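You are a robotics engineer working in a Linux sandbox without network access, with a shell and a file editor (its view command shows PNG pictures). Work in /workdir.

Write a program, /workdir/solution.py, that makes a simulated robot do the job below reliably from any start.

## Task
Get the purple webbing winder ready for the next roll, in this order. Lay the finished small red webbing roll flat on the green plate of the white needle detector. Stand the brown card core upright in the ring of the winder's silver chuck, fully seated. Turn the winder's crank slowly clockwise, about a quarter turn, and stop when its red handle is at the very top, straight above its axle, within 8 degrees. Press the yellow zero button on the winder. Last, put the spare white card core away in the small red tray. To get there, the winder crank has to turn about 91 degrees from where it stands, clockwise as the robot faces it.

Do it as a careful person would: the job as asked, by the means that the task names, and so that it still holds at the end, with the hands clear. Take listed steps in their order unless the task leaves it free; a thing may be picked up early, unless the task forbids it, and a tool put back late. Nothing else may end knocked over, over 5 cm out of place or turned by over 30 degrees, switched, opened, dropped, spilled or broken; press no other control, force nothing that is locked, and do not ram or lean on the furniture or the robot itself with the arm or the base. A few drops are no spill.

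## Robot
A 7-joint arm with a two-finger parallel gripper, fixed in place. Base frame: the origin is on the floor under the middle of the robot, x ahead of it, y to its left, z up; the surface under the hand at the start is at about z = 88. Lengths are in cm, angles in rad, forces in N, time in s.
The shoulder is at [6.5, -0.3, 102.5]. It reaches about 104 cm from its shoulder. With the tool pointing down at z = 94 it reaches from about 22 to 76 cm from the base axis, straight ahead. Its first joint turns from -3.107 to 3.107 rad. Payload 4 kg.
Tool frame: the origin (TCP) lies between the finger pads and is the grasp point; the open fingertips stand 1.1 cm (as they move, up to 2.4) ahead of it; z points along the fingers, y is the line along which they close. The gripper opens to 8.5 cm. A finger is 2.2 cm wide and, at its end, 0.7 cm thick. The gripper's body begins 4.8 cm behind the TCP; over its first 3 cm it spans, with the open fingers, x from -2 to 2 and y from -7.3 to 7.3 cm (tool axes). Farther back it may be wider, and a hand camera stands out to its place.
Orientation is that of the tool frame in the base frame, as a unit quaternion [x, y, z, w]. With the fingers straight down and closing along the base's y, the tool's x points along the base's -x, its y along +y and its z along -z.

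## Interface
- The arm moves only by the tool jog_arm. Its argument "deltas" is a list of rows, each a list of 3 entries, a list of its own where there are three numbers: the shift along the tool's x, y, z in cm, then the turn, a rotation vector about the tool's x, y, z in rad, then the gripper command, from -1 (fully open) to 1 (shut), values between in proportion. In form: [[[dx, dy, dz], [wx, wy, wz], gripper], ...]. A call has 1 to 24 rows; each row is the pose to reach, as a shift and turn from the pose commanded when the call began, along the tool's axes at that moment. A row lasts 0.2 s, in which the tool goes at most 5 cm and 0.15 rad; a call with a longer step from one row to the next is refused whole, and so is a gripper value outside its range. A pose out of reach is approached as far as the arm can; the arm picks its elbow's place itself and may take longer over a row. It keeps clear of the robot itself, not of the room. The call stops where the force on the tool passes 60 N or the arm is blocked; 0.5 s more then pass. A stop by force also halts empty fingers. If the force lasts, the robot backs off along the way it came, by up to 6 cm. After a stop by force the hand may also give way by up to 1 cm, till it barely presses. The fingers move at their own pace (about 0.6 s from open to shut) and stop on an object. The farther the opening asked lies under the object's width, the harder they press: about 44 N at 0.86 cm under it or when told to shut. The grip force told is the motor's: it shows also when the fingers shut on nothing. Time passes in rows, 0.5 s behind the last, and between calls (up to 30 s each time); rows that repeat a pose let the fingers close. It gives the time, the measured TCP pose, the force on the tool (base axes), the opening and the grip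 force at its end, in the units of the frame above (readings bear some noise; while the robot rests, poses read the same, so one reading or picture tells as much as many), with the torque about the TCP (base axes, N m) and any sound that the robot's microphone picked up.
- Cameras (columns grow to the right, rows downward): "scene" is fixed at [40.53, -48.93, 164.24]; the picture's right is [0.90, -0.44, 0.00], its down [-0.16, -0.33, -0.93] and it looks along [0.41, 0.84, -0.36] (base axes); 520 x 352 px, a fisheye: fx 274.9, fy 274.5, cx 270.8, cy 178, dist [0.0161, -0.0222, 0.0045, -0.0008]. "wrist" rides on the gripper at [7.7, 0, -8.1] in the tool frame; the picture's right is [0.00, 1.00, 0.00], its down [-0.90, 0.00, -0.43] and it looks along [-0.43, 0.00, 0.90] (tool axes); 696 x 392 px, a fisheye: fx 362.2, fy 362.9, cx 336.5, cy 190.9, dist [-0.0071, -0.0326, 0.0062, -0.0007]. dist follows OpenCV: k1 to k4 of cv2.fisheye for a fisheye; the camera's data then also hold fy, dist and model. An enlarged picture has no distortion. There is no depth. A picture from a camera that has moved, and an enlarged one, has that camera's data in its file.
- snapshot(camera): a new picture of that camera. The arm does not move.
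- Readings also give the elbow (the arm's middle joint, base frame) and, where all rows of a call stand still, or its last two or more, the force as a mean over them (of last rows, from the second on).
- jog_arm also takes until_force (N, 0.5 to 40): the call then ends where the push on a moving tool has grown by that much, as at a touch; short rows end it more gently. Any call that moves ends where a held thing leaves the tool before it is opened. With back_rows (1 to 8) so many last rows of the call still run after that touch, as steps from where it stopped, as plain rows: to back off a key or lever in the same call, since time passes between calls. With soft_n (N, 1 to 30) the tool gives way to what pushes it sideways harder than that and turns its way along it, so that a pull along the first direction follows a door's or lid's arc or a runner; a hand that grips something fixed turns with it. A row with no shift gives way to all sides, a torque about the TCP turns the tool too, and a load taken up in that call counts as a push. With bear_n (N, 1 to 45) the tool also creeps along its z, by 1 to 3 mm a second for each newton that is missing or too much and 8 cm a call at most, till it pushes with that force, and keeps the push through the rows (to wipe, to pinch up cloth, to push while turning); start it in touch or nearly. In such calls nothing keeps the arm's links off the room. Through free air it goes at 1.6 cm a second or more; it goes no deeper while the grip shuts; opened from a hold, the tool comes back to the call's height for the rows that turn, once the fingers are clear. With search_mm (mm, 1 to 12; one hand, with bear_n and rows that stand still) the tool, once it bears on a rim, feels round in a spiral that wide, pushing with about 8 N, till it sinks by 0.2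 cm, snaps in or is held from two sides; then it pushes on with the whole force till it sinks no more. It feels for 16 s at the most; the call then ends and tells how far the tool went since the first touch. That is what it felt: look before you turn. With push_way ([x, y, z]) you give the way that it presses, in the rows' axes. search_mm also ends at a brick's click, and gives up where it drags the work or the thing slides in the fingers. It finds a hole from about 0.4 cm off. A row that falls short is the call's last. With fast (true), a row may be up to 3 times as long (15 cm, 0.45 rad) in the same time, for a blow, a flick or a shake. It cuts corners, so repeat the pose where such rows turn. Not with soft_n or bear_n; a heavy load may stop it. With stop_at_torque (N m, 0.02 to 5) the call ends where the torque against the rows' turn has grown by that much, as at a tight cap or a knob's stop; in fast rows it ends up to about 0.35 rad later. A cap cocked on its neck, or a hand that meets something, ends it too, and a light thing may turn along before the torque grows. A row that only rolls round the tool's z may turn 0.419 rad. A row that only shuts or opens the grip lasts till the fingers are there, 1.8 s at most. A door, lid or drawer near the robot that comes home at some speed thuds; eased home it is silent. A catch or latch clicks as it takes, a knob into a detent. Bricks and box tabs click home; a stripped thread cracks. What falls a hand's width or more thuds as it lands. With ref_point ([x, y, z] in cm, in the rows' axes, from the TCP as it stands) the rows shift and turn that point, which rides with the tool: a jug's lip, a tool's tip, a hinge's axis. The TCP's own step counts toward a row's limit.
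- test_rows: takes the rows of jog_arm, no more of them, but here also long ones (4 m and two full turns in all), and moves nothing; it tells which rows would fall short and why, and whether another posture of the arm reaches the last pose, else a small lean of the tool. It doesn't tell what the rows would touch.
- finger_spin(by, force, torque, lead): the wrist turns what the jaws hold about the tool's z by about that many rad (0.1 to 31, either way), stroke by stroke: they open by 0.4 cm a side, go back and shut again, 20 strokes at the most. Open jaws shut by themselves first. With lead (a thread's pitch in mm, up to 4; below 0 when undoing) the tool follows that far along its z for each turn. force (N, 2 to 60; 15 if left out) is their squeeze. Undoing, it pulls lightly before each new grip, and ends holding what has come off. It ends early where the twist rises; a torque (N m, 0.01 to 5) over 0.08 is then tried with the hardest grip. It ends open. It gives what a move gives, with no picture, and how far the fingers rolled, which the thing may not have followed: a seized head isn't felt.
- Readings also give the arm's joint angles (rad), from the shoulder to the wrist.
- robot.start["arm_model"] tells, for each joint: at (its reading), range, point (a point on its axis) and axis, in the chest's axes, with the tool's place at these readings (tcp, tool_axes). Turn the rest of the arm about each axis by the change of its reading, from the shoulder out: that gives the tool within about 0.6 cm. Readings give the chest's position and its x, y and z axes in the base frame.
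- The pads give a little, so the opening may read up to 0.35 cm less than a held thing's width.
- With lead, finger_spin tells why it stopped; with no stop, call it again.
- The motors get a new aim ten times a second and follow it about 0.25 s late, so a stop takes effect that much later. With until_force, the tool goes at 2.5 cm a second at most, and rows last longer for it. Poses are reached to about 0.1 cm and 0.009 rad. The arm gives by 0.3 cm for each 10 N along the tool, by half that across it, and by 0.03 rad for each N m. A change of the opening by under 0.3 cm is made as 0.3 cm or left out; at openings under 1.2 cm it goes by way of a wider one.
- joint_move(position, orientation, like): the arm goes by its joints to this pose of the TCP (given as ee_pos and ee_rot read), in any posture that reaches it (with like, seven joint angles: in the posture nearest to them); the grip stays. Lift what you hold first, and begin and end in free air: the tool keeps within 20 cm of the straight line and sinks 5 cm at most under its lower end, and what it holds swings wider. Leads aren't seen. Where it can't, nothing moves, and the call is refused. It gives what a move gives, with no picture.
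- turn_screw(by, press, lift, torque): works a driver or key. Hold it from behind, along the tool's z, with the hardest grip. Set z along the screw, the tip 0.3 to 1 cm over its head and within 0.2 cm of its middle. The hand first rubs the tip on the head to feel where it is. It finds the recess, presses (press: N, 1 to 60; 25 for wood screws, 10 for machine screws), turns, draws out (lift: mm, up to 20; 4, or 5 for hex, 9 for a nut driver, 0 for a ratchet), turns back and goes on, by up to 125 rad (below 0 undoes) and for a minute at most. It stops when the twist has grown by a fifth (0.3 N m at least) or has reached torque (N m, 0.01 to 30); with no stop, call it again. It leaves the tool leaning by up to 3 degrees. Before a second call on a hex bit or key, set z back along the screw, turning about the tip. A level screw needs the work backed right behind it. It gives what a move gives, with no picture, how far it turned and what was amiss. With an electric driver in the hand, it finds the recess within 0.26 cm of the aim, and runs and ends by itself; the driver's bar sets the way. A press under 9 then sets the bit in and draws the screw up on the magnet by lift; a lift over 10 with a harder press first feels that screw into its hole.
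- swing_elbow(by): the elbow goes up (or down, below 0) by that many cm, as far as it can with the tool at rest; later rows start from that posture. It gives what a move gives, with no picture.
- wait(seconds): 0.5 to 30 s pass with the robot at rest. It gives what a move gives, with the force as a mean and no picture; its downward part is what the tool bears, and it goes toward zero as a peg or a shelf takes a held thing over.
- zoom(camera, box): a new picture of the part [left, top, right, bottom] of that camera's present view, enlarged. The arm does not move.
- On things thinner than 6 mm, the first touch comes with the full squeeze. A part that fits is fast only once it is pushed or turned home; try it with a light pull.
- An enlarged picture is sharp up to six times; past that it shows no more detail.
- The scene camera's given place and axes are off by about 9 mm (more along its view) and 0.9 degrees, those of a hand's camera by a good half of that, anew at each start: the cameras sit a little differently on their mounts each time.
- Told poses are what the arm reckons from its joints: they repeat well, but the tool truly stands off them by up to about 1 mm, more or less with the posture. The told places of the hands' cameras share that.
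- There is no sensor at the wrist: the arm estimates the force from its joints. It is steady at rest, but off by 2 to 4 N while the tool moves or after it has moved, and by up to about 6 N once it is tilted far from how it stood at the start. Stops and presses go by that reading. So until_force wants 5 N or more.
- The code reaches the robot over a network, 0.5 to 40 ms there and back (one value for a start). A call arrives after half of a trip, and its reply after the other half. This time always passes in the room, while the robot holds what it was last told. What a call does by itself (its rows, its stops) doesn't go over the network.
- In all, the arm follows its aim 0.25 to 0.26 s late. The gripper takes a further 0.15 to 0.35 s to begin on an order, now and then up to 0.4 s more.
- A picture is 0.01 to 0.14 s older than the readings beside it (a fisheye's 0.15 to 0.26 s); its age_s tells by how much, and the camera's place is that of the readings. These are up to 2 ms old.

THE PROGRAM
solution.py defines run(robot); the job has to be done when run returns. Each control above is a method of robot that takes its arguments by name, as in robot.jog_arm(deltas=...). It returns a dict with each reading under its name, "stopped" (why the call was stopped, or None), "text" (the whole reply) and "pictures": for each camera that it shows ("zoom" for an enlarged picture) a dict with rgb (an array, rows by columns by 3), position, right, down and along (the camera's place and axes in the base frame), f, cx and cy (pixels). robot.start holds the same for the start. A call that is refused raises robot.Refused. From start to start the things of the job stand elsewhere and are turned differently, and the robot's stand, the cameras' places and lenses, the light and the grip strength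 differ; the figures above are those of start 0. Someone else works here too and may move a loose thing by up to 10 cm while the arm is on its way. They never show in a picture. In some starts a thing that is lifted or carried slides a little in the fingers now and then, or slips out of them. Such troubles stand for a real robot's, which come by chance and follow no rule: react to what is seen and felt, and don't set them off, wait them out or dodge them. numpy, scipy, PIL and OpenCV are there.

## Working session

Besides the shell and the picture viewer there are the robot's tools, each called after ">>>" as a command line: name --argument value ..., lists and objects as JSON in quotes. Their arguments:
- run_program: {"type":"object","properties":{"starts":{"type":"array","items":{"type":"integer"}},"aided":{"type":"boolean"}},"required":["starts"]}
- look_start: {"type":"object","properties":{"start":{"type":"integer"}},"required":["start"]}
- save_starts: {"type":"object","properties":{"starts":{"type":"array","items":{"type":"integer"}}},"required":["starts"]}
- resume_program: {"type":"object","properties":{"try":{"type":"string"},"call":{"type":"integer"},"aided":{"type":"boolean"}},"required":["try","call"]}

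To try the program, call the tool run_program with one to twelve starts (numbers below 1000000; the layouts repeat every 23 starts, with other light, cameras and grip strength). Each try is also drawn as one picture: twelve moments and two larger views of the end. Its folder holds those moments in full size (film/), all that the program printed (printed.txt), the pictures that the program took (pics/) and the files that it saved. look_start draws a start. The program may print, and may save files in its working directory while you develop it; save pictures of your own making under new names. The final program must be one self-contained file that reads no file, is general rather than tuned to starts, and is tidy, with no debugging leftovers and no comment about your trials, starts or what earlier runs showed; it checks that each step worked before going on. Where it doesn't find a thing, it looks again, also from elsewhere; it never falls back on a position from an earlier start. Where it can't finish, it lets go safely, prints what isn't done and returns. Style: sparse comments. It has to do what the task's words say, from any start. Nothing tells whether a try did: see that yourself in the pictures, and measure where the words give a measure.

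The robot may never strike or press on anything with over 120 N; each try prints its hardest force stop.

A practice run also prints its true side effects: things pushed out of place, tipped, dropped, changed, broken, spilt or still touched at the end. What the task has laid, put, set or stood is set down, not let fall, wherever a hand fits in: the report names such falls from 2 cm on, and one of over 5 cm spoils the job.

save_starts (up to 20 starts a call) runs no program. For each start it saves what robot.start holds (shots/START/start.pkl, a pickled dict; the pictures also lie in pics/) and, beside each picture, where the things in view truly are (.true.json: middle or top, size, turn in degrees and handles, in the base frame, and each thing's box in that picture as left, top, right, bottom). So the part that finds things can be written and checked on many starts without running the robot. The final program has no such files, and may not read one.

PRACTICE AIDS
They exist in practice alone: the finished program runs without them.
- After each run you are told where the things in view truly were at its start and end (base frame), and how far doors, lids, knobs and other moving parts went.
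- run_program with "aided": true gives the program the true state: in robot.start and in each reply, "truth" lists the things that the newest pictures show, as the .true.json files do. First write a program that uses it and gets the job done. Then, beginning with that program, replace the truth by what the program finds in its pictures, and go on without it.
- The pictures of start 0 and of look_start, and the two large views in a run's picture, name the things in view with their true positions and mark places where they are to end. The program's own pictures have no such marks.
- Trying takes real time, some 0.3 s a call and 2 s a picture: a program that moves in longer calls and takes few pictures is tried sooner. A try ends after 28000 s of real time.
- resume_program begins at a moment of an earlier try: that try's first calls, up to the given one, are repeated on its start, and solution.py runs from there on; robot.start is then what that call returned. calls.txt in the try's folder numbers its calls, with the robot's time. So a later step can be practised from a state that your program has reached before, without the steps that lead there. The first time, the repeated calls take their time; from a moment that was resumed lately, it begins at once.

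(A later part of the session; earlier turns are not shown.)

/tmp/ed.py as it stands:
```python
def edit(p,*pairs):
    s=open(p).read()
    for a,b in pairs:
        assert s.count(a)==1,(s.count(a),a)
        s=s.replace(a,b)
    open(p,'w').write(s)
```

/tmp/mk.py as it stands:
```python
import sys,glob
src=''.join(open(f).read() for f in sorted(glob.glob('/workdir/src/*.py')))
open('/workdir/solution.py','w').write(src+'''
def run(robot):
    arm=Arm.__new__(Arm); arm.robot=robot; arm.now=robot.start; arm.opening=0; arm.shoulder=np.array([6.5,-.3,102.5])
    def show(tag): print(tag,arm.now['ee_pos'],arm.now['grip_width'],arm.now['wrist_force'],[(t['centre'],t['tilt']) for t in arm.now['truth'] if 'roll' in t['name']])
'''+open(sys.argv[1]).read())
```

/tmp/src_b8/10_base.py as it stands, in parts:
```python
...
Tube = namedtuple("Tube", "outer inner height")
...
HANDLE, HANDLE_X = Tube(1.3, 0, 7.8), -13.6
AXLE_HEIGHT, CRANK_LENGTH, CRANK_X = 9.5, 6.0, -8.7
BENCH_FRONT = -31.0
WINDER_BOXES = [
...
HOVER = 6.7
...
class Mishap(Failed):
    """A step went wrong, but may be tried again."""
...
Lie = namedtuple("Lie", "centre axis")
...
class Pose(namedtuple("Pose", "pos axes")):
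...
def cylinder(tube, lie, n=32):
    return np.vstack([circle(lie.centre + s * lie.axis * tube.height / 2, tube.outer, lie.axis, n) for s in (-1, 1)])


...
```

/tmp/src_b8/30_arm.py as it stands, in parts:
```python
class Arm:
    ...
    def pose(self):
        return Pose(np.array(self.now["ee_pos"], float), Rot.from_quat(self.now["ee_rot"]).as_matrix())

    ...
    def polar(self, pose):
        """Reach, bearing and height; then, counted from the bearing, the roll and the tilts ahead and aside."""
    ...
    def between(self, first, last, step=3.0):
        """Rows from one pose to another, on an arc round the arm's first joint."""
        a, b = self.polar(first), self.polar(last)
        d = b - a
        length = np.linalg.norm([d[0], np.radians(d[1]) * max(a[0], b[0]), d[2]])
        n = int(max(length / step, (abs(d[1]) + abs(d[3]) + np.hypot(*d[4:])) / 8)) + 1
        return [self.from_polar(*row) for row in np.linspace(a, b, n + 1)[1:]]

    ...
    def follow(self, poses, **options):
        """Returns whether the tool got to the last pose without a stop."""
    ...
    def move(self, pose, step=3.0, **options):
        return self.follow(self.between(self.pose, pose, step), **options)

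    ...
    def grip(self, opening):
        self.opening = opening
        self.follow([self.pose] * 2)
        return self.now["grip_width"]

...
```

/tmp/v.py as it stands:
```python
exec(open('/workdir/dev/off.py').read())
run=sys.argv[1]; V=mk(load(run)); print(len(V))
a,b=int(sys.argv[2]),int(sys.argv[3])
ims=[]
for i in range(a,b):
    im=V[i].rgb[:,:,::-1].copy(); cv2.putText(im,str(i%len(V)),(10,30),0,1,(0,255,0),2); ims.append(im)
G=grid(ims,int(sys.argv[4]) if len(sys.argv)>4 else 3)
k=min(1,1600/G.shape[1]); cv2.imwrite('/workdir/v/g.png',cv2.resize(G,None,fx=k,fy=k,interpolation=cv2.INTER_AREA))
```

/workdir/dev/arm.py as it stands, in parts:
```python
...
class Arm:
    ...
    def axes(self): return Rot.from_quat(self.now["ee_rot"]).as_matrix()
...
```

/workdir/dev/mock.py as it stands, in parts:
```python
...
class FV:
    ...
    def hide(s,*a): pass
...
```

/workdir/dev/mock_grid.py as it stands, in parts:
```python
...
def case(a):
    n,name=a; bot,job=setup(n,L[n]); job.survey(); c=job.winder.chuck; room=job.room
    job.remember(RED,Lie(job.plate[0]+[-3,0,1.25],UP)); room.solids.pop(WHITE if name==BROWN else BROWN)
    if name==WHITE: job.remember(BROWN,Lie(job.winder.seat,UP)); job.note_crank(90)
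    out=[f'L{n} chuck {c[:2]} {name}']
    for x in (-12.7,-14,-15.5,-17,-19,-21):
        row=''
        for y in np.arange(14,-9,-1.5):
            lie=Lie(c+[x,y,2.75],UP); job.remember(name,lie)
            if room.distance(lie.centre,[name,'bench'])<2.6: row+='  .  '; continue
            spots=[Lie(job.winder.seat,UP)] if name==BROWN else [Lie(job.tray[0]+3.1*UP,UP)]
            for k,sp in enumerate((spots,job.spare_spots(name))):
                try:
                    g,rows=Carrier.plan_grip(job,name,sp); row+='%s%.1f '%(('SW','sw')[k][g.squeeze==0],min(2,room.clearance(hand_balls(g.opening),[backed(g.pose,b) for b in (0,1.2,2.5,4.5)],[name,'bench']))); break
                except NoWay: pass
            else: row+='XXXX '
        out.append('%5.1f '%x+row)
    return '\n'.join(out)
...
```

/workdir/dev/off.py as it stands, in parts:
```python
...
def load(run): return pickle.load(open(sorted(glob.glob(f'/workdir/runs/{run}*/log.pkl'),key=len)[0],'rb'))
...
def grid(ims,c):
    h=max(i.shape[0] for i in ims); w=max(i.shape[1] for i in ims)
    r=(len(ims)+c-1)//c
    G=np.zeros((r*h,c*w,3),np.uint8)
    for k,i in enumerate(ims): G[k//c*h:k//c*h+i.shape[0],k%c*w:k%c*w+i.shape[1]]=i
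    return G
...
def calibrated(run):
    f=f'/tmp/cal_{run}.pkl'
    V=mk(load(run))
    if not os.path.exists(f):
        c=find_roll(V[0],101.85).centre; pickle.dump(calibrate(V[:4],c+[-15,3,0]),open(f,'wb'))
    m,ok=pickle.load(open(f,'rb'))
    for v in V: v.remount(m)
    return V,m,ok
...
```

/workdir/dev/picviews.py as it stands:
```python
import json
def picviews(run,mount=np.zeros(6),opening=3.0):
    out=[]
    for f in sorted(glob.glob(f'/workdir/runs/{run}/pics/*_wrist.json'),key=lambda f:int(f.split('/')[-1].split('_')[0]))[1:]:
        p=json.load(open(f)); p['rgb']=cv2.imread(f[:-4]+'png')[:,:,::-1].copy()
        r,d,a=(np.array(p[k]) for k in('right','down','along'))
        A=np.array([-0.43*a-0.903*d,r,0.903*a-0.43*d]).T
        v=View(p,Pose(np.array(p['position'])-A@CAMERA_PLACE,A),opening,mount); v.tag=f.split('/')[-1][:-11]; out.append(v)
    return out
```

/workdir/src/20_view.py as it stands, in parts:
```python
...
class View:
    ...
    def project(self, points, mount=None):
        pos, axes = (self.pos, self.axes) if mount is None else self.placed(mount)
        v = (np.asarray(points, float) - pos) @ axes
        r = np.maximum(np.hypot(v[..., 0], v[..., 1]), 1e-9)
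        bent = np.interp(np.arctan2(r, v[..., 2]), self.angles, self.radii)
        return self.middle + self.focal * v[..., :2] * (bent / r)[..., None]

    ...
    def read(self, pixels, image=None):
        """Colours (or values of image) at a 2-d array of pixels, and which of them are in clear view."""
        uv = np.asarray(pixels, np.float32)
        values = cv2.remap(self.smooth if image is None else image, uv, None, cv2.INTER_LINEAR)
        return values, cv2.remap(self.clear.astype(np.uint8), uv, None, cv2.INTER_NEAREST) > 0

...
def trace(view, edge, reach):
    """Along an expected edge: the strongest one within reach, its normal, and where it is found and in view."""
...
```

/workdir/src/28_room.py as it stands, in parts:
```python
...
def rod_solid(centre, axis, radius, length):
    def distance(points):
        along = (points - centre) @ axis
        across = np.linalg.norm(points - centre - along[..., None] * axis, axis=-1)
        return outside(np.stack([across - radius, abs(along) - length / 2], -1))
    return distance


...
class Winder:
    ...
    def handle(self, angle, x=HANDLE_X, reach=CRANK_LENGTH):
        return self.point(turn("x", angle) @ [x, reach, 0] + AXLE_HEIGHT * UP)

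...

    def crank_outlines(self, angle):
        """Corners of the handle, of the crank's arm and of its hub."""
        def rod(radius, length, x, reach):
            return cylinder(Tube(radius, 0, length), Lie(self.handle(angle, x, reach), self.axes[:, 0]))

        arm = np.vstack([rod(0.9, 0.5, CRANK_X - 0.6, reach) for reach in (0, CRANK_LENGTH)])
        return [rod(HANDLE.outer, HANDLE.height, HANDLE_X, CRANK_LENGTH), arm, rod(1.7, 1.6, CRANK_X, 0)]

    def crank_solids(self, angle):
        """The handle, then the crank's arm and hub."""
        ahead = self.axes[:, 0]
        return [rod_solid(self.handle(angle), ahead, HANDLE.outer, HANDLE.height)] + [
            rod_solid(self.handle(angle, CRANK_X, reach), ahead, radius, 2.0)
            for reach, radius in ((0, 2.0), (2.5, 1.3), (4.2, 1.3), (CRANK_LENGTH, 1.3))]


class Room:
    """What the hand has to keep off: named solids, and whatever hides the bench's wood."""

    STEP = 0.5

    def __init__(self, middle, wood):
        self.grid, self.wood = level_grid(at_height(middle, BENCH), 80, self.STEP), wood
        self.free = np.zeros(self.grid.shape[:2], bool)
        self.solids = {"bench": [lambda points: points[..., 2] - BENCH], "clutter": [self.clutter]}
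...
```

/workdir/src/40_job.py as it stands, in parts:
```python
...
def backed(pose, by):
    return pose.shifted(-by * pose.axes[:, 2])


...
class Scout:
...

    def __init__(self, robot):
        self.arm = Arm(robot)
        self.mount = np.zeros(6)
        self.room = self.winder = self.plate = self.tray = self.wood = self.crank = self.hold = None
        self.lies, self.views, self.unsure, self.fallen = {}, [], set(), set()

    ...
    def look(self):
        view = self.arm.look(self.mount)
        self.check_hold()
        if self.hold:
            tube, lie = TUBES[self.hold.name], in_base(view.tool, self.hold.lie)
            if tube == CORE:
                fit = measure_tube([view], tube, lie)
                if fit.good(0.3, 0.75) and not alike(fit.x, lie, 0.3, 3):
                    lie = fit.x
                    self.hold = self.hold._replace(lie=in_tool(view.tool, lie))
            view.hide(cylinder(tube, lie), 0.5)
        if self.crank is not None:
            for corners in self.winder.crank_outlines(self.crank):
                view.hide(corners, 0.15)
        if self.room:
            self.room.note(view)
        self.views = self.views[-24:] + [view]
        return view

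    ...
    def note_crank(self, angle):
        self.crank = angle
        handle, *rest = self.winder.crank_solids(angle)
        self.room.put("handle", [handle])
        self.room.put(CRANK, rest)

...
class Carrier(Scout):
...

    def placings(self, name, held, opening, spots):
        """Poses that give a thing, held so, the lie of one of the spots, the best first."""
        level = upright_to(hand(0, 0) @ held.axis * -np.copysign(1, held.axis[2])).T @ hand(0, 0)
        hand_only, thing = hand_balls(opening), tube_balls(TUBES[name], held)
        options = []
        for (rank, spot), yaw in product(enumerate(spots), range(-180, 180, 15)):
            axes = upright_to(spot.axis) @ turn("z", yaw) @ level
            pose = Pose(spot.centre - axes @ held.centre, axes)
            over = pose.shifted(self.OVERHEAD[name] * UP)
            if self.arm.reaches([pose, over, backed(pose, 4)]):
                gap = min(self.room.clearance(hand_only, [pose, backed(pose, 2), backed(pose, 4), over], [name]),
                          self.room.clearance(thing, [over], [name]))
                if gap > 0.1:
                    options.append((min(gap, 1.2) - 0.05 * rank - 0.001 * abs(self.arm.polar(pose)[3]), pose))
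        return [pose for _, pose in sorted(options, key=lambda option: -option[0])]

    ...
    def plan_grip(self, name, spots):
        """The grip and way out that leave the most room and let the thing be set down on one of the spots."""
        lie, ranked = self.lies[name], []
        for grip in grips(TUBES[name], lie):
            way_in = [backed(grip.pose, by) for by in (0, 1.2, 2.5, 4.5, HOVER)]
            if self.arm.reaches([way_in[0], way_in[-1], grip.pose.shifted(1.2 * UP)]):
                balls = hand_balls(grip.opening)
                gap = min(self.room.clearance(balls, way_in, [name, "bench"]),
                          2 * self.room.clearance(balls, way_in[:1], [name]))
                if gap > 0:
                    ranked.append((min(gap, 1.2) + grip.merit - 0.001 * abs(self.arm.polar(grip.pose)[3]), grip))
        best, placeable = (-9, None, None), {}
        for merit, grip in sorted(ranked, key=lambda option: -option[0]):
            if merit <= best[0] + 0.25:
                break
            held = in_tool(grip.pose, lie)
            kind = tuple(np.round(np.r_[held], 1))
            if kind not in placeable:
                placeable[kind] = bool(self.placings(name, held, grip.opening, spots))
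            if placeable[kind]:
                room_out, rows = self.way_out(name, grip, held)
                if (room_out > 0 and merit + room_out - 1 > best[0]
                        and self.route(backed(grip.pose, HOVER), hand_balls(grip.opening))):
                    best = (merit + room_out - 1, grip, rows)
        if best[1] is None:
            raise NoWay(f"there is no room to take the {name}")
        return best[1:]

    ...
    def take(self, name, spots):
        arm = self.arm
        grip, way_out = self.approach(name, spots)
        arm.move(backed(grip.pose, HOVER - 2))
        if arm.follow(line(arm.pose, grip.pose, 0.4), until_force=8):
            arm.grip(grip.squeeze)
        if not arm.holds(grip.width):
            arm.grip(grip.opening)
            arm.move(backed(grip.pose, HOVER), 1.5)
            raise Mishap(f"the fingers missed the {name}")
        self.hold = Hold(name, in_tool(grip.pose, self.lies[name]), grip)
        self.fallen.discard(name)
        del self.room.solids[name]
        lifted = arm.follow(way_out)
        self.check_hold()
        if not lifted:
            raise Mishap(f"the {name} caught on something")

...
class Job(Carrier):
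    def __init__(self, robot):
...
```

```bash
cd /workdir; cat > /tmp/e6.py <<'E'
exec(open('/tmp/ed.py').read())
s=open('/workdir/src/28_room.py').read()
a=s.index('    def crank_outlines'); b=s.index('class Room')
s=s[:a]+'''    def crank_parts(self, angle):
        """The handle, then the crank's hub and arm, as pairs of shape and lie."""
        parts = [(HANDLE, HANDLE_X, CRANK_LENGTH), (HUB, HUB_X, 0)]
        parts += [(CRANK_ARM, CRANK_ARM_X, reach) for reach in np.linspace(2, CRANK_LENGTH, 5)]
        return [(shape, Lie(self.handle(angle, x, reach), self.axes[:, 0])) for shape, x, reach in parts]


'''+s[b:]
open('/workdir/src/28_room.py','w').write(s)
edit('/workdir/src/10_base.py',('''AXLE_HEIGHT, CRANK_LENGTH, CRANK_X = 9.5, 6.0, -8.7
''','''HUB, HUB_X = Tube(1.8, 0, 1.8), -8.7
CRANK_ARM, CRANK_ARM_X = Tube(1.1, 0, 0.8), -9.2
AXLE_HEIGHT, CRANK_LENGTH = 9.5, 6.0
'''))
edit('/workdir/src/40_job.py',
('''            for corners in self.winder.crank_outlines(self.crank):
                view.hide(corners, 0.15)
''','''            for part in self.winder.crank_parts(self.crank):
                view.hide(cylinder(*part), 0.15)
'''),
('''        handle, *rest = self.winder.crank_solids(angle)
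''','''        handle, *rest = (rod_solid(*lie, shape.outer, shape.height) for shape, lie in self.winder.crank_parts(angle))
'''))
E
python /tmp/e6.py
cat > /tmp/b.py <<'E'
exec(open('/workdir/dev/off.py').read())
ims=[]
for run,idx,ch in (('035_start60418',(10,12,20,23,13,19),[55.8,27,88]),('033_start84067',(-4,-3,-2,-1,-5,-6),[55.8,32,88])):
    V,m,ok=calibrated(run); ch=np.array(ch); W=Winder(ch,ch+[15,0,16.9]); ang=-1.1 if run<'034' and 0 else (91.3 if run[:3]=='033' else -1.1)
    for i in idx:
        v=V[i]; K=4; im=cv2.resize(v.rgb[:,:,::-1],None,fx=K,fy=K,interpolation=cv2.INTER_CUBIC)
        im=np.clip(im.astype(float)*1.6,0,255).astype(np.uint8)
        for part in W.crank_parts(ang):
            h=cv2.convexHull((v.project(cylinder(*part))*K+1.5).astype(np.int32)); cv2.polylines(im,[h],True,(0,255,0),1)
        x,y=(v.project(W.handle(ang,-9,3))*K).astype(int)
        if 0<x<696*K and 0<y<392*K: ims.append(np.pad(im,((400,400),(400,400),(0,0)))[y+200:y+600,x+135:x+665])
cv2.imwrite('/workdir/v/a.png',grid(ims[:9],3))
E
python /tmp/b.py; grep -rn "CRANK_X\|crank_solids" src dev/*.py
```

```text
(no output)
```

View /workdir/v/a.png

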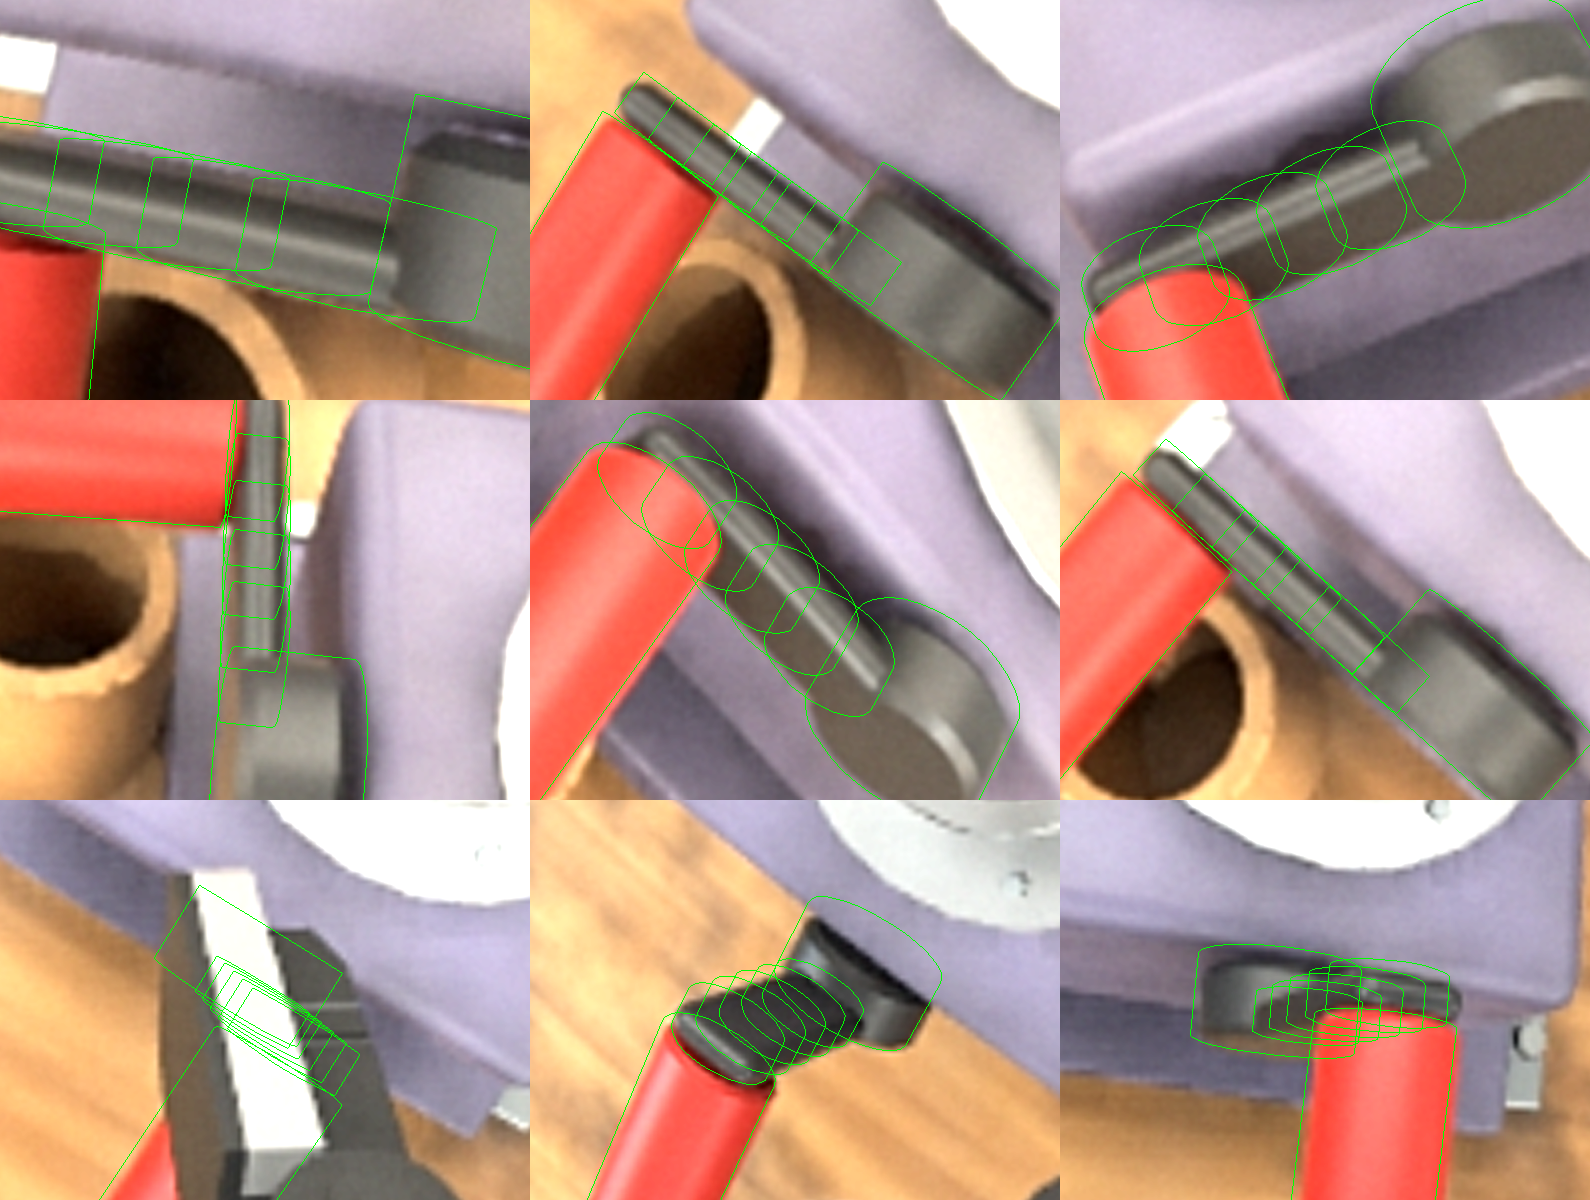

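```bash
cd /workdir; sed -i 's/CRANK_ARM, CRANK_ARM_X = Tube(1.1, 0, 0.8)/CRANK_ARM, CRANK_ARM_X = Tube(1.2, 0, 0.8)/' src/10_base.py; sed -i 's/for x in (-12.7,-14,-15.5,-17,-19,-21)/for x in (-12.62,-13.3,-14.5,-17)/; s/np.arange(14,-9,-1.5)/np.arange(9,-3,-0.75)/' dev/mock_grid.py; OMP_NUM_THREADS=1 timeout 570 python dev/mock_grid.py b; ./build.sh
```

```text
{(55.8, 27.0): 0, (60.8, 22.0): 1, (55.8, 32.0): 2, (50.8, 27.0): 3, (55.8, 22.0): 5, (60.8, 27.0): 6, (60.8, 32.0): 9, (50.8, 22.0): 22}
L0 chuck [55.8 27. ] brown core
-12.6 W1.6 W1.0 W0.3 S0.3 S0.6 S0.5 S0.7 S0.4 XXXX W0.4 W0.9 W1.1 W1.2 W1.2 W1.2 W1.7 
-13.3 W1.6 W1.0 W0.3 S0.6 S0.5 S1.2 S1.2 S1.0 W0.4 W0.4 W1.1 W1.2 W1.2 W1.3 W1.3 W1.3 
-14.5 W1.6 W1.0 S1.1 S1.1 S1.3 S1.3 S1.1 W0.8 W1.2 W1.6 W1.2 W1.2 W1.3 W1.2 W1.5 W1.4 
-17.0 W1.2 W1.0 S1.8 S1.4 S1.3 S2.0 S2.0 W0.9 W1.4 W1.4 W1.2 W1.9 W1.4 W1.6 W1.7 W1.7 
L1 chuck [60.8 22. ] brown core
-12.6 W1.6 W1.0 W0.3 S0.3 S0.6 S0.5 S0.7 S0.3 S0.3 W0.4 W0.9 W1.1 W1.2 W1.2 W1.2 W1.2 
-13.3 W1.6 W1.0 W0.3 S0.6 S0.5 S1.2 S1.2 S0.3 W0.4 W0.4 W1.1 W1.2 W1.2 W1.3 W1.3 W1.3 
-14.5 W1.6 W1.0 S1.1 S1.1 S1.3 S1.3 S1.1 W0.8 W1.2 W1.6 W1.2 W1.2 W1.3 W1.2 W1.2 W1.4 
-17.0 W1.2 W1.0 S1.8 S1.4 S1.9 S2.0 S1.8 W0.9 W1.2 W1.4 W1.2 W1.9 W1.4 W1.2 W1.3 W1.6 
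L2 chuck [55.8 32. ] brown core
-12.6 W0.8 W0.9 W0.3 S0.3 S0.6 S0.5 S0.7 S0.4 XXXX W0.4 W0.9 W1.1 W1.2 W1.2 W1.2 W1.7 
-13.3 W1.6 W0.9 W0.3 S0.6 S0.5 S1.2 S1.2 S1.0 W0.4 W0.4 W1.1 W1.2 W1.2 W1.3 W1.3 W1.3 
-14.5 W1.6 W0.9 S1.1 S1.1 S1.3 S1.3 S1.1 W0.8 W1.2 W1.6 W1.2 W1.2 W1.3 W1.2 W1.5 W1.4 
-17.0 W1.2 W1.0 S1.8 S1.2 S1.9 S2.0 S2.0 W0.9 W1.4 W1.4 W1.2 W1.9 W1.7 W1.6 W1.7 W1.7 
L3 chuck [50.8 27. ] brown core
-12.6 W1.6 W0.9 W0.3 S0.3 S0.6 S0.5 S0.7 S0.4 XXXX W0.4 W0.9 W1.1 W1.2 W1.2 W1.2 W1.7 
-13.3 W1.6 W0.9 W0.3 S0.6 S0.5 S1.2 S1.2 S1.0 W0.4 W0.4 W1.1 W1.2 W1.2 W1.3 W1.3 W1.3 
-14.5 W1.6 W0.9 S1.1 S1.1 S1.3 S1.3 S1.1 W0.8 W1.2 W1.6 W1.2 W1.2 W1.3 W1.2 W1.5 W1.4 
-17.0 W1.2 W1.0 S1.8 S1.4 S1.3 S1.6 S1.5 W0.9 W1.4 W1.4 W1.2 W1.9 W1.7 W1.6 W1.7 W1.7 
L5 chuck [55.8 22. ] brown core
-12.6 W1.6 W1.0 W0.3 S0.4 S0.6 S0.5 S0.7 S0.3 S0.0 W0.4 W0.9 W1.1 W1.2 W1.2 W1.2 W1.7 
-13.3 W1.6 W1.0 W0.3 S0.6 S0.5 S1.2 S1.2 S1.0 W0.4 W0.4 W1.1 W1.2 W1.2 W1.3 W1.3 W1.3 
-14.5 W1.6 W1.0 S1.1 S1.1 S1.3 S1.3 S1.1 W0.8 W1.2 W1.6 W1.2 W1.2 W1.3 W1.2 W1.5 W1.4 
-17.0 W1.2 W1.0 S1.8 S1.7 S1.8 S2.0 S2.0 W0.9 W1.4 W1.4 W1.2 W1.9 W1.4 W1.2 W1.7 W1.6 
L6 chuck [60.8 27. ] brown core
-12.6 W1.6 W0.9 W0.3 S0.3 S0.6 S0.5 S0.7 S0.4 XXXX W0.4 W0.9 W1.1 W1.2 W1.2 W1.2 W1.7 
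-13.3 W1.6 W0.9 W0.3 S0.6 S0.5 S1.2 S1.2 S1.0 W0.4 W0.4 W1.1 W1.2 W1.2 W1.3 W1.3 W1.3 
-14.5 W1.6 W0.9 S1.1 S1.1 S1.3 S1.3 S1.1 W0.8 W1.2 W1.6 W1.2 W1.2 W1.3 W1.2 W1.5 W1.4 
-17.0 W1.2 W1.0 S1.8 S1.4 S1.8 S2.0 S2.0 W0.9 W1.4 W1.4 W1.2 W1.9 W1.4 W1.2 W1.7 W1.6 
L9 chuck [60.8 32. ] brown core
-12.6 W0.8 W0.4 S0.7 S0.7 S0.6 S0.5 S0.7 S0.4 XXXX W0.4 W0.9 W1.1 W1.2 W1.2 W1.2 W1.7 
-13.3 W0.8 W0.4 W0.3 S0.6 S0.5 S1.2 S1.2 S1.0 W0.4 W0.4 W1.1 W1.2 W1.2 W1.3 W1.3 W1.3 
-14.5 W1.2 W0.8 S1.1 S1.1 S1.3 S1.3 S1.1 W0.8 W1.2 W1.6 W1.2 W1.2 W1.3 W1.2 W1.5 W1.4 
-17.0 W1.2 W1.0 S1.8 S1.2 S1.8 S2.0 S2.0 W0.9 W1.4 W1.4 W1.2 W1.9 W1.7 W1.6 W1.7 W1.7 
```

>>> resume_program --try "032_start60418" --call 1 --aided true

```text
start 60418: the program ran to its end; ended at 266 s after 137 calls; force stops 0; side effects: none; picture: runs/036_start60418/film.png
truly, at the start (base frame, cm): small webbing roll middle [55.8, 27.0, 101.8], turned 179.0 degrees; needle detector plate top [71.8, -18.0, 94.3], turned -90.0 degrees; card core middle [43.0, 26.8, 90.7], turned 132.0 degrees; winder chuck top [55.8, 27.0, 99.4], turned -1.0 degrees; winder crank middle [44.1, 31.0, 97.4], turned to 88.9 degrees (shut 0.0, open 360.0); webbing winder zero button middle [70.8, 27.0, 104.5], slid to -0.0 (shut 0.0, open 0.4); card core middle [30.3, 44.5, 90.7], turned -67.0 degrees; red tray middle [39.0, -13.4, 90.7], turned 168.0 degrees; winder chuck middle [55.8, 27.0, 99.5], turned to 88.9 degrees (shut 0.0, open 360.0)
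truly, at the end (base frame, cm): small webbing roll middle [69.7, -17.8, 95.5], turned 135.0 degrees; needle detector plate top [71.8, -18.0, 94.3], turned -90.0 degrees; card core middle [55.7, 27.3, 102.1], turned -59.0 degrees; winder chuck top [55.8, 27.0, 99.4], turned 90.0 degrees; winder crank middle [44.1, 27.0, 101.5], turned to 180.4 degrees (shut 0.0, open 360.0); webbing winder zero button middle [70.8, 27.0, 104.5], slid to -0.0 (shut 0.0, open 0.4); card core middle [39.1, -13.3, 91.1], turned 159.0 degrees; red tray middle [39.0, -13.4, 90.7], turned 168.0 degrees; winder chuck middle [55.8, 27.0, 99.5], turned to 180.4 degrees (shut 0.0, open 360.0)
truly, parts that move: winder crank turns from 0 (shut) to 360 (open) degrees: 88.9 at the start, 88 to 180.4 on the way, 180.4 at the end; webbing winder zero button slides from 0 (shut) to 4 (open) mm: -0 at the start, -0 to 4 on the way, -0 at the end; winder chuck turns from 0 (shut) to 360 (open) degrees: 88.9 at the start, 88 to 180.4 on the way, 180.4 at the end; counting scale sample button slides from 0 (shut) to 4 (open) mm: -0 at the start, -0 to -0 on the way, -0 at the end; detector gain dial turns from 0 (shut) to 140 (open) degrees: 0 at the start, 0 to 0 on the way, 0 at the end; needle detector power switch turns from 0 (shut) to 90 (open) degrees: 0 at the start, 0 to 0 on the way, 0 at the end; sample size dial turns from 0 (shut) to 140 (open) degrees: 0 at the start, 0 to 0 on the way, 0 at the end; supply platter turns from 0 (shut) to 360 (open) degrees: -0 at the start, -70.8 to -0 on the way, -70.8 at the end
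 crank 0.3 -2.7 90.0 89.8
```

```bash
cd /workdir; python - <<'E'
import pickle,numpy as np
S=pickle.load(open('runs/036_start60418/states.pkl','rb'))
T=open('runs/036_start60418/trace.txt').read().split('\n')
for s,t in zip(S,T):
    if 90<s[0]<185:
        cr=[x for x in s[4] if x['name']=='winder crank']
        co=[(x['centre'],x['tilt']) for x in s[4] if x['name']=='card core' and x['centre'][0]>35]
        f=t.split('] [')[1]
        print(s[0],s[1],s[3],'F',f.split(']')[0],t.split(' ')[1],co,[ {k:v for k,v in c.items() if k not in('name','size','foot_top_z','centre','yaw','tilt','handles')} for c in cr])
E
python /tmp/v.py 036_start60418 10 16 3
```

```text
96.9 [38.7, 36.48, 105.73] 7.16 F 0.7, -0.4, -1.8 24 [([43.0, 32.6, 90.7], 0)] [{'moves': 'turns', 'axis': [1.0, 0.0, 0.0], 'pivot': [47.7, 27.0, 97.5], 'now': 88.8, 'shut_open': [0.0, 360.0]}]
98.4 [39.88, 37.73, 96.1] 7.16 F 0.7, 1.3, -0.1 5 [([43.0, 32.6, 90.7], 0)] [{'moves': 'turns', 'axis': [1.0, 0.0, 0.0], 'pivot': [47.7, 27.0, 97.5], 'now': 88.8, 'shut_open': [0.0, 360.0]}]
99.1 [39.9, 37.85, 96.17] 7.16 F 0.4, 0.0, -2.3 1 [([43.0, 32.6, 90.7], 0)] [{'moves': 'turns', 'axis': [1.0, 0.0, 0.0], 'pivot': [47.7, 27.0, 97.5], 'now': 88.8, 'shut_open': [0.0, 360.0]}]
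100.1 [40.77, 36.66, 94.9] 7.16 F -0.1, 1.6, -0.1 1 [([43.0, 32.6, 90.7], 0)] [{'moves': 'turns', 'axis': [1.0, 0.0, 0.0], 'pivot': [47.7, 27.0, 97.5], 'now': 88.8, 'shut_open': [0.0, 360.0]}]
103.0 [42.59, 33.45, 91.99] 7.16 F -0.5, 2.5, 0.4 12 [([43.0, 32.6, 90.7], 0)] [{'moves': 'turns', 'axis': [1.0, 0.0, 0.0], 'pivot': [47.7, 27.0, 97.5], 'now': 88.8, 'shut_open': [0.0, 360.0]}]
104.3 [42.59, 33.45, 92.01] 5.11 F -0.6, 2.5, 0.6 2 [([43.1, 32.6, 90.8], 0)] [{'moves': 'turns', 'axis': [1.0, 0.0, 0.0], 'pivot': [47.7, 27.0, 97.5], 'now': 88.8, 'shut_open': [0.0, 360.0]}]
108.4 [41.38, 40.86, 97.92] 5.11 F -0.1, 0.6, -3.2 18 [([41.9, 40.0, 96.6], 0)] [{'moves': 'turns', 'axis': [1.0, 0.0, 0.0], 'pivot': [47.7, 27.0, 97.5], 'now': 88.8, 'shut_open': [0.0, 360.0]}]
113.9 [53.86, 28.41, 112.42] 5.11 F 0.2, 1.4, -0.6 24 [([54.7, 28.6, 111.1], 5)] [{'moves': 'turns', 'axis': [1.0, 0.0, 0.0], 'pivot': [47.7, 27.0, 97.5], 'now': 88.8, 'shut_open': [0.0, 360.0]}]
115.6 [54.98, 26.76, 106.31] 5.11 F 0.9, -0.7, 0.9 6 [([55.9, 27.0, 105.1], 0)] [{'moves': 'turns', 'axis': [1.0, 0.0, 0.0], 'pivot': [47.7, 27.0, 97.5], 'now': 88.8, 'shut_open': [0.0, 360.0]}]
116.3 [54.97, 26.73, 106.39] 5.11 F 1.0, -0.6, 1.0 1 [([55.9, 26.9, 105.1], 0)] [{'moves': 'turns', 'axis': [1.0, 0.0, 0.0], 'pivot': [47.7, 27.0, 97.5], 'now': 88.8, 'shut_open': [0.0, 360.0]}]
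117.1 [54.97, 26.73, 106.38] 5.11 F 0.9, -0.7, 1.0 1 [([55.9, 26.9, 105.1], 0)] [{'moves': 'turns', 'axis': [1.0, 0.0, 0.0], 'pivot': [47.7, 27.0, 97.5], 'now': 88.8, 'shut_open': [0.0, 360.0]}]
121.0 [55.15, 26.82, 103.07] 5.11 F 0.5, 0.9, 1.9 18 [([56.1, 27.0, 102.2], 0)] [{'moves': 'turns', 'axis': [1.0, 0.0, 0.0], 'pivot': [47.7, 27.0, 97.5], 'now': 88.8, 'shut_open': [0.0, 360.0]}]
122.3 [55.15, 26.82, 103.07] 7.13 F 0.5, 0.8, 2.0 2 [([56.1, 27.0, 102.1], 0)] [{'moves': 'turns', 'axis': [1.0, 0.0, 0.0], 'pivot': [47.7, 27.0, 97.5], 'now': 88.8, 'shut_open': [0.0, 360.0]}]
125.7 [51.97, 25.99, 105.51] 7.07 F 2.7, 1.9, 0.1 14 [([56.1, 27.0, 102.1], 0)] [{'moves': 'turns', 'axis': [1.0, 0.0, 0.0], 'pivot': [47.7, 27.0, 97.5], 'now': 88.8, 'shut_open': [0.0, 360.0]}]
128.8 [46.49, 33.13, 116.98] 7.07 F 1.1, 0.8, -0.4 12 [([56.1, 27.0, 102.1], 0)] [{'moves': 'turns', 'axis': [1.0, 0.0, 0.0], 'pivot': [47.7, 27.0, 97.5], 'now': 88.8, 'shut_open': [0.0, 360.0]}]
129.5 [46.48, 33.12, 116.98] 7.07 F 1.2, 0.8, -0.4 1 [([56.1, 27.0, 102.1], 0)] [{'moves': 'turns', 'axis': [1.0, 0.0, 0.0], 'pivot': [47.7, 27.0, 97.5], 'now': 88.8, 'shut_open': [0.0, 360.0]}]
132.4 [55.63, 15.76, 117.77] 7.13 F -0.1, 0.9, -1.1 11 [([56.1, 27.0, 102.1], 0)] [{'moves': 'turns', 'axis': [1.0, 0.0, 0.0], 'pivot': [47.7, 27.0, 97.5], 'now': 88.8, 'shut_open': [0.0, 360.0]}]
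133.1 [55.63, 15.77, 117.77] 7.13 F -0.1, 0.8, -1.1 1 [([56.1, 27.0, 102.1], 0)] [{'moves': 'turns', 'axis': [1.0, 0.0, 0.0], 'pivot': [47.7, 27.0, 97.5], 'now': 88.8, 'shut_open': [0.0, 360.0]}]
137.5 [39.02, 36.5, 116.81] 7.13 F 0.5, 0.1, 0.8 17 [([56.1, 27.0, 102.1], 0)] [{'moves': 'turns', 'axis': [1.0, 0.0, 0.0], 'pivot': [47.7, 27.0, 97.5], 'now': 88.8, 'shut_open': [0.0, 360.0]}]
138.2 [39.04, 36.48, 116.77] 7.07 F -0.4, 0.0, 1.2 1 [([56.1, 27.0, 102.1], 0)] [{'moves': 'turns', 'axis': [1.0, 0.0, 0.0], 'pivot': [47.7, 27.0, 97.5], 'now': 88.8, 'shut_open': [0.0, 360.0]}]
141.0 [38.93, 17.61, 117.02] 7.07 F -0.1, 2.6, -1.2 11 [([56.1, 27.0, 102.1], 0)] [{'moves': 'turns', 'axis': [1.0, 0.0, 0.0], 'pivot': [47.7, 27.0, 97.5], 'now': 88.8, 'shut_open': [0.0, 360.0]}]
141.7 [38.94, 17.63, 117.01] 7.13 F 0.0, 2.5, -1.1 1 [([56.1, 27.0, 102.1], 0)] [{'moves': 'turns', 'axis': [1.0, 0.0, 0.0], 'pivot': [47.7, 27.0, 97.5], 'now': 88.8, 'shut_open': [0.0, 360.0]}]
146.9 [39.58, 38.47, 102.39] 4.52 F -0.7, 0.3, -0.8 16 [([56.1, 27.0, 102.1], 0)] [{'moves': 'turns', 'axis': [1.0, 0.0, 0.0], 'pivot': [47.7, 27.0, 97.5], 'now': 88.8, 'shut_open': [0.0, 360.0]}]
148.6 [42.98, 33.16, 97.37] 4.52 F -0.1, 0.8, -0.3 6 [([56.1, 27.0, 102.1], 0)] [{'moves': 'turns', 'axis': [1.0, 0.0, 0.0], 'pivot': [47.7, 27.0, 97.5], 'now': 88.8, 'shut_open': [0.0, 360.0]}]
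150.1 [42.97, 33.12, 97.38] 2.56 F -0.3, -0.2, -0.1 2 [([56.1, 27.0, 102.1], 0)] [{'moves': 'turns', 'axis': [1.0, 0.0, 0.0], 'pivot': [47.7, 27.0, 97.5], 'now': 88.0, 'shut_open': [0.0, 360.0]}]
155.4 [42.95, 31.41, 101.76] 2.56 F -0.8, 1.5, -7.6 24 [([56.0, 27.2, 102.1], 0)] [{'moves': 'turns', 'axis': [1.0, 0.0, 0.0], 'pivot': [47.7, 27.0, 97.5], 'now': 132.6, 'shut_open': [0.0, 360.0]}]
160.7 [42.99, 27.02, 103.7] 2.56 F -0.5, 3.7, -8.3 24 [([55.8, 27.3, 102.1], 0)] [{'moves': 'turns', 'axis': [1.0, 0.0, 0.0], 'pivot': [47.7, 27.0, 97.5], 'now': 177.9, 'shut_open': [0.0, 360.0]}]
161.4 [43.0, 26.73, 103.69] 2.56 F 2.8, 5.7, -7.1 1 [([55.7, 27.3, 102.1], 0)] [{'moves': 'turns', 'axis': [1.0, 0.0, 0.0], 'pivot': [47.7, 27.0, 97.5], 'now': 180.4, 'shut_open': [0.0, 360.0]}]
163.8 [43.0, 26.73, 103.69] 4.52 F 0.9, 0.3, 1.0 2 [([55.7, 27.3, 102.1], 0)] [{'moves': 'turns', 'axis': [1.0, 0.0, 0.0], 'pivot': [47.7, 27.0, 97.5], 'now': 180.4, 'shut_open': [0.0, 360.0]}]
165.5 [39.55, 21.15, 108.79] 4.52 F 2.4, 1.0, 0.4 6 [([55.7, 27.3, 102.1], 0)] [{'moves': 'turns', 'axis': [1.0, 0.0, 0.0], 'pivot': [47.7, 27.0, 97.5], 'now': 180.4, 'shut_open': [0.0, 360.0]}]
169.3 [38.98, 36.55, 116.93] 4.52 F 0.3, -0.1, 0.2 15 [([55.7, 27.3, 102.1], 0)] [{'moves': 'turns', 'axis': [1.0, 0.0, 0.0], 'pivot': [47.7, 27.0, 97.5], 'now': 180.4, 'shut_open': [0.0, 360.0]}]
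170.0 [38.98, 36.54, 116.94] 4.52 F 0.2, 0.0, 0.1 1 [([55.7, 27.3, 102.1], 0)] [{'moves': 'turns', 'axis': [1.0, 0.0, 0.0], 'pivot': [47.7, 27.0, 97.5], 'now': 180.4, 'shut_open': [0.0, 360.0]}]
172.8 [39.04, 17.57, 116.88] 4.52 F 0.1, 1.4, -0.7 11 [([55.7, 27.3, 102.1], 0)] [{'moves': 'turns', 'axis': [1.0, 0.0, 0.0], 'pivot': [47.7, 27.0, 97.5], 'now': 180.4, 'shut_open': [0.0, 360.0]}]
173.5 [39.05, 17.58, 116.87] 4.52 F 0.0, 1.4, -0.6 1 [([55.7, 27.3, 102.1], 0)] [{'moves': 'turns', 'axis': [1.0, 0.0, 0.0], 'pivot': [47.7, 27.0, 97.5], 'now': 180.4, 'shut_open': [0.0, 360.0]}]
178.7 [70.67, 26.9, 110.31] 0.0 F 0.2, 1.7, 0.7 18 [([55.7, 27.3, 102.1], 0)] [{'moves': 'turns', 'axis': [1.0, 0.0, 0.0], 'pivot': [47.7, 27.0, 97.5], 'now': 180.4, 'shut_open': [0.0, 360.0]}]
180.3 [70.64, 26.96, 110.33] 0.0 F 0.6, -0.1, -0.9 0 [([55.7, 27.3, 102.1], 0)] [{'moves': 'turns', 'axis': [1.0, 0.0, 0.0], 'pivot': [47.7, 27.0, 97.5], 'now': 180.4, 'shut_open': [0.0, 360.0]}]
181.2 [70.63, 26.88, 108.15] 0.0 F -0.2, 1.0, -0.5 1 [([55.7, 27.3, 102.1], 0)] [{'moves': 'turns', 'axis': [1.0, 0.0, 0.0], 'pivot': [47.7, 27.0, 97.5], 'now': 180.4, 'shut_open': [0.0, 360.0]}]
183.9 [70.6, 27.0, 107.03] 0.0 F -0.2, 0.7, 7.0 11 [([55.7, 27.3, 102.1], 0)] [{'moves': 'turns', 'axis': [1.0, 0.0, 0.0], 'pivot': [47.7, 27.0, 97.5], 'now': 180.4, 'shut_open': [0.0, 360.0]}]
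31
```

View /workdir/v/g.png

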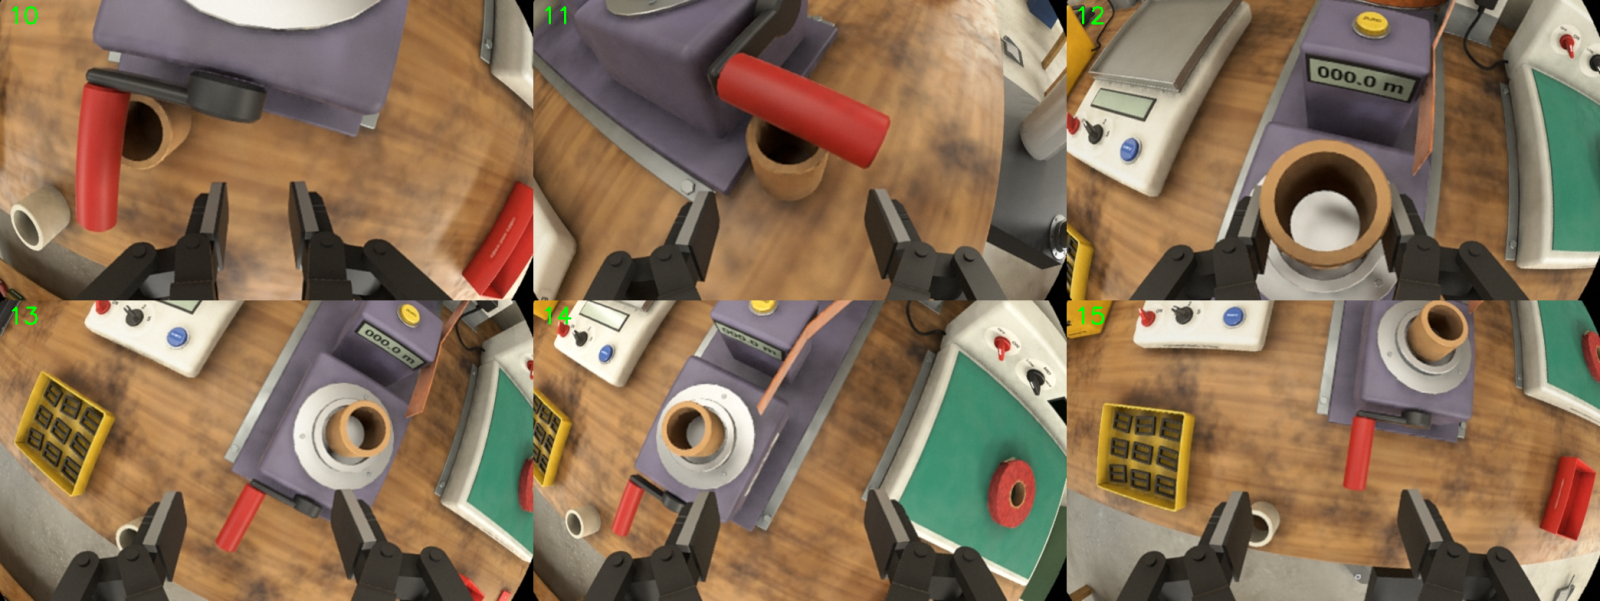

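```bash
cd /workdir; cat > /tmp/e7.py <<'E'
exec(open('/tmp/ed.py').read())
edit('/workdir/src/40_job.py',
('''    def placings(self, name, held, opening, spots):''','''    def __init__(self, robot):
        super().__init__(robot)
        self.missed = []

    def placings(self, name, held, opening, spots):'''),
('''                if gap > 0:
                    ranked.append((min(gap, 1.2) + grip.merit - 0.001 * abs(self.arm.polar(grip.pose)[3]), grip))
''','''                failures = sum(np.linalg.norm(pose.pos - grip.pose.pos) < 1.2 for pose in self.missed)
                if gap > 0:
                    ranked.append((min(gap, 1.2) + grip.merit - 0.5 * failures
                                   - 0.001 * abs(self.arm.polar(grip.pose)[3]), grip))
'''),
('''            arm.move(backed(grip.pose, HOVER), 1.5)
            raise Mishap(f"the fingers missed''','''            arm.move(backed(grip.pose, HOVER), 1.5)
            self.missed.append(grip.pose)
            raise Mishap(f"the fingers missed'''))
E
python /tmp/e7.py
sed -n 128,175p runs/032_start84067/calls.txt | tr '\n' ';'; echo; for r in 031_start2014 031_start2022 032_start73359; do python - <<E
exec(open('/workdir/dev/off.py').read()); exec(open('/workdir/dev/picviews.py').read())
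P=picviews('$r'); print('$r',[(v.tag,*v.tool.pos.round().astype(int).tolist()) for v in P[8:] if v.tool.pos[2]<110])
E
done
```

```text
128 246.6 s jog_arm;129 246.6 s snapshot;130 251.5 s jog_arm;131 252.2 s jog_arm;132 252.2 s snapshot;133 255.1 s jog_arm;134 255.8 s jog_arm;135 255.8 s snapshot;136 260.5 s jog_arm;137 261.2 s jog_arm;138 261.2 s snapshot;139 264.0 s jog_arm;140 264.7 s jog_arm;141 264.7 s snapshot;142 271.7 s jog_arm;143 272.4 s jog_arm;144 272.4 s snapshot;145 273.4 s jog_arm;146 276.3 s jog_arm;147 277.6 s jog_arm;148 280.0 s jog_arm;149 282.7 s jog_arm;150 285.8 s jog_arm;151 286.5 s jog_arm;152 286.5 s snapshot;153 290.4 s jog_arm;154 291.1 s jog_arm;155 291.1 s snapshot;156 295.9 s jog_arm;157 296.6 s jog_arm;158 296.6 s snapshot;159 299.5 s jog_arm;160 300.2 s jog_arm;161 300.2 s snapshot;162 305.6 s jog_arm;163 306.3 s jog_arm;164 306.3 s snapshot;165 311.2 s jog_arm;166 311.9 s jog_arm;167 311.9 s snapshot;168 314.8 s jog_arm;169 315.5 s jog_arm;170 315.5 s snapshot;171 320.2 s jog_arm;172 320.9 s jog_arm;173 320.9 s snapshot;174 323.7 s jog_arm;175 324.4 s jog_arm;
031_start2014 [('057', 28, 39, 100), ('066', 51, 25, 108), ('110', 34, 40, 100), ('122', 41, 23, 109), ('149', 36, 36, 100), ('158', 27, 9, 101), ('175', 22, 15, 107), ('178', 28, -3, 107)]
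031_start2022 [('057', 25, 46, 100), ('071', 40, 28, 105), ('086', 33, 39, 99), ('094', 50, 29, 107), ('137', 35, 19, 99), ('145', 27, 0, 100), ('162', 26, 10, 106), ('167', 26, -10, 106), ('170', 29, 0, 110)]
032_start73359 [('053', 37, 18, 100), ('067', 40, 6, 106), ('082', 40, 20, 100), ('090', 60, 29, 108), ('134', 49, 43, 100), ('143', 39, 2, 101), ('159', 32, 10, 106), ('162', 32, -10, 106), ('165', 34, 0, 110)]
```

```bash
cd /workdir; cat > /tmp/body.py <<'E'
    def sh(): print(arm.now['time_s'],arm.now['ee_pos'],arm.now['grip_width'],arm.now['stopped'],[(t['centre'],t['tilt']) for t in arm.now['truth'] if t['name']=='card core' and t['centre'][0]<50])
    sh()
    p=arm.pose; rows=arm.between(p,Pose(np.array([35.3,8,p.pos[2]+1]),p.axes),1.5)
    for r in rows[:16]:
        arm.follow([r]); sh()
        if arm.now['grip_width']<.3: break
    arm.follow([arm.pose]*3); sh()
E
python /tmp/mk.py /tmp/body.py
```

```text
(no output)
```

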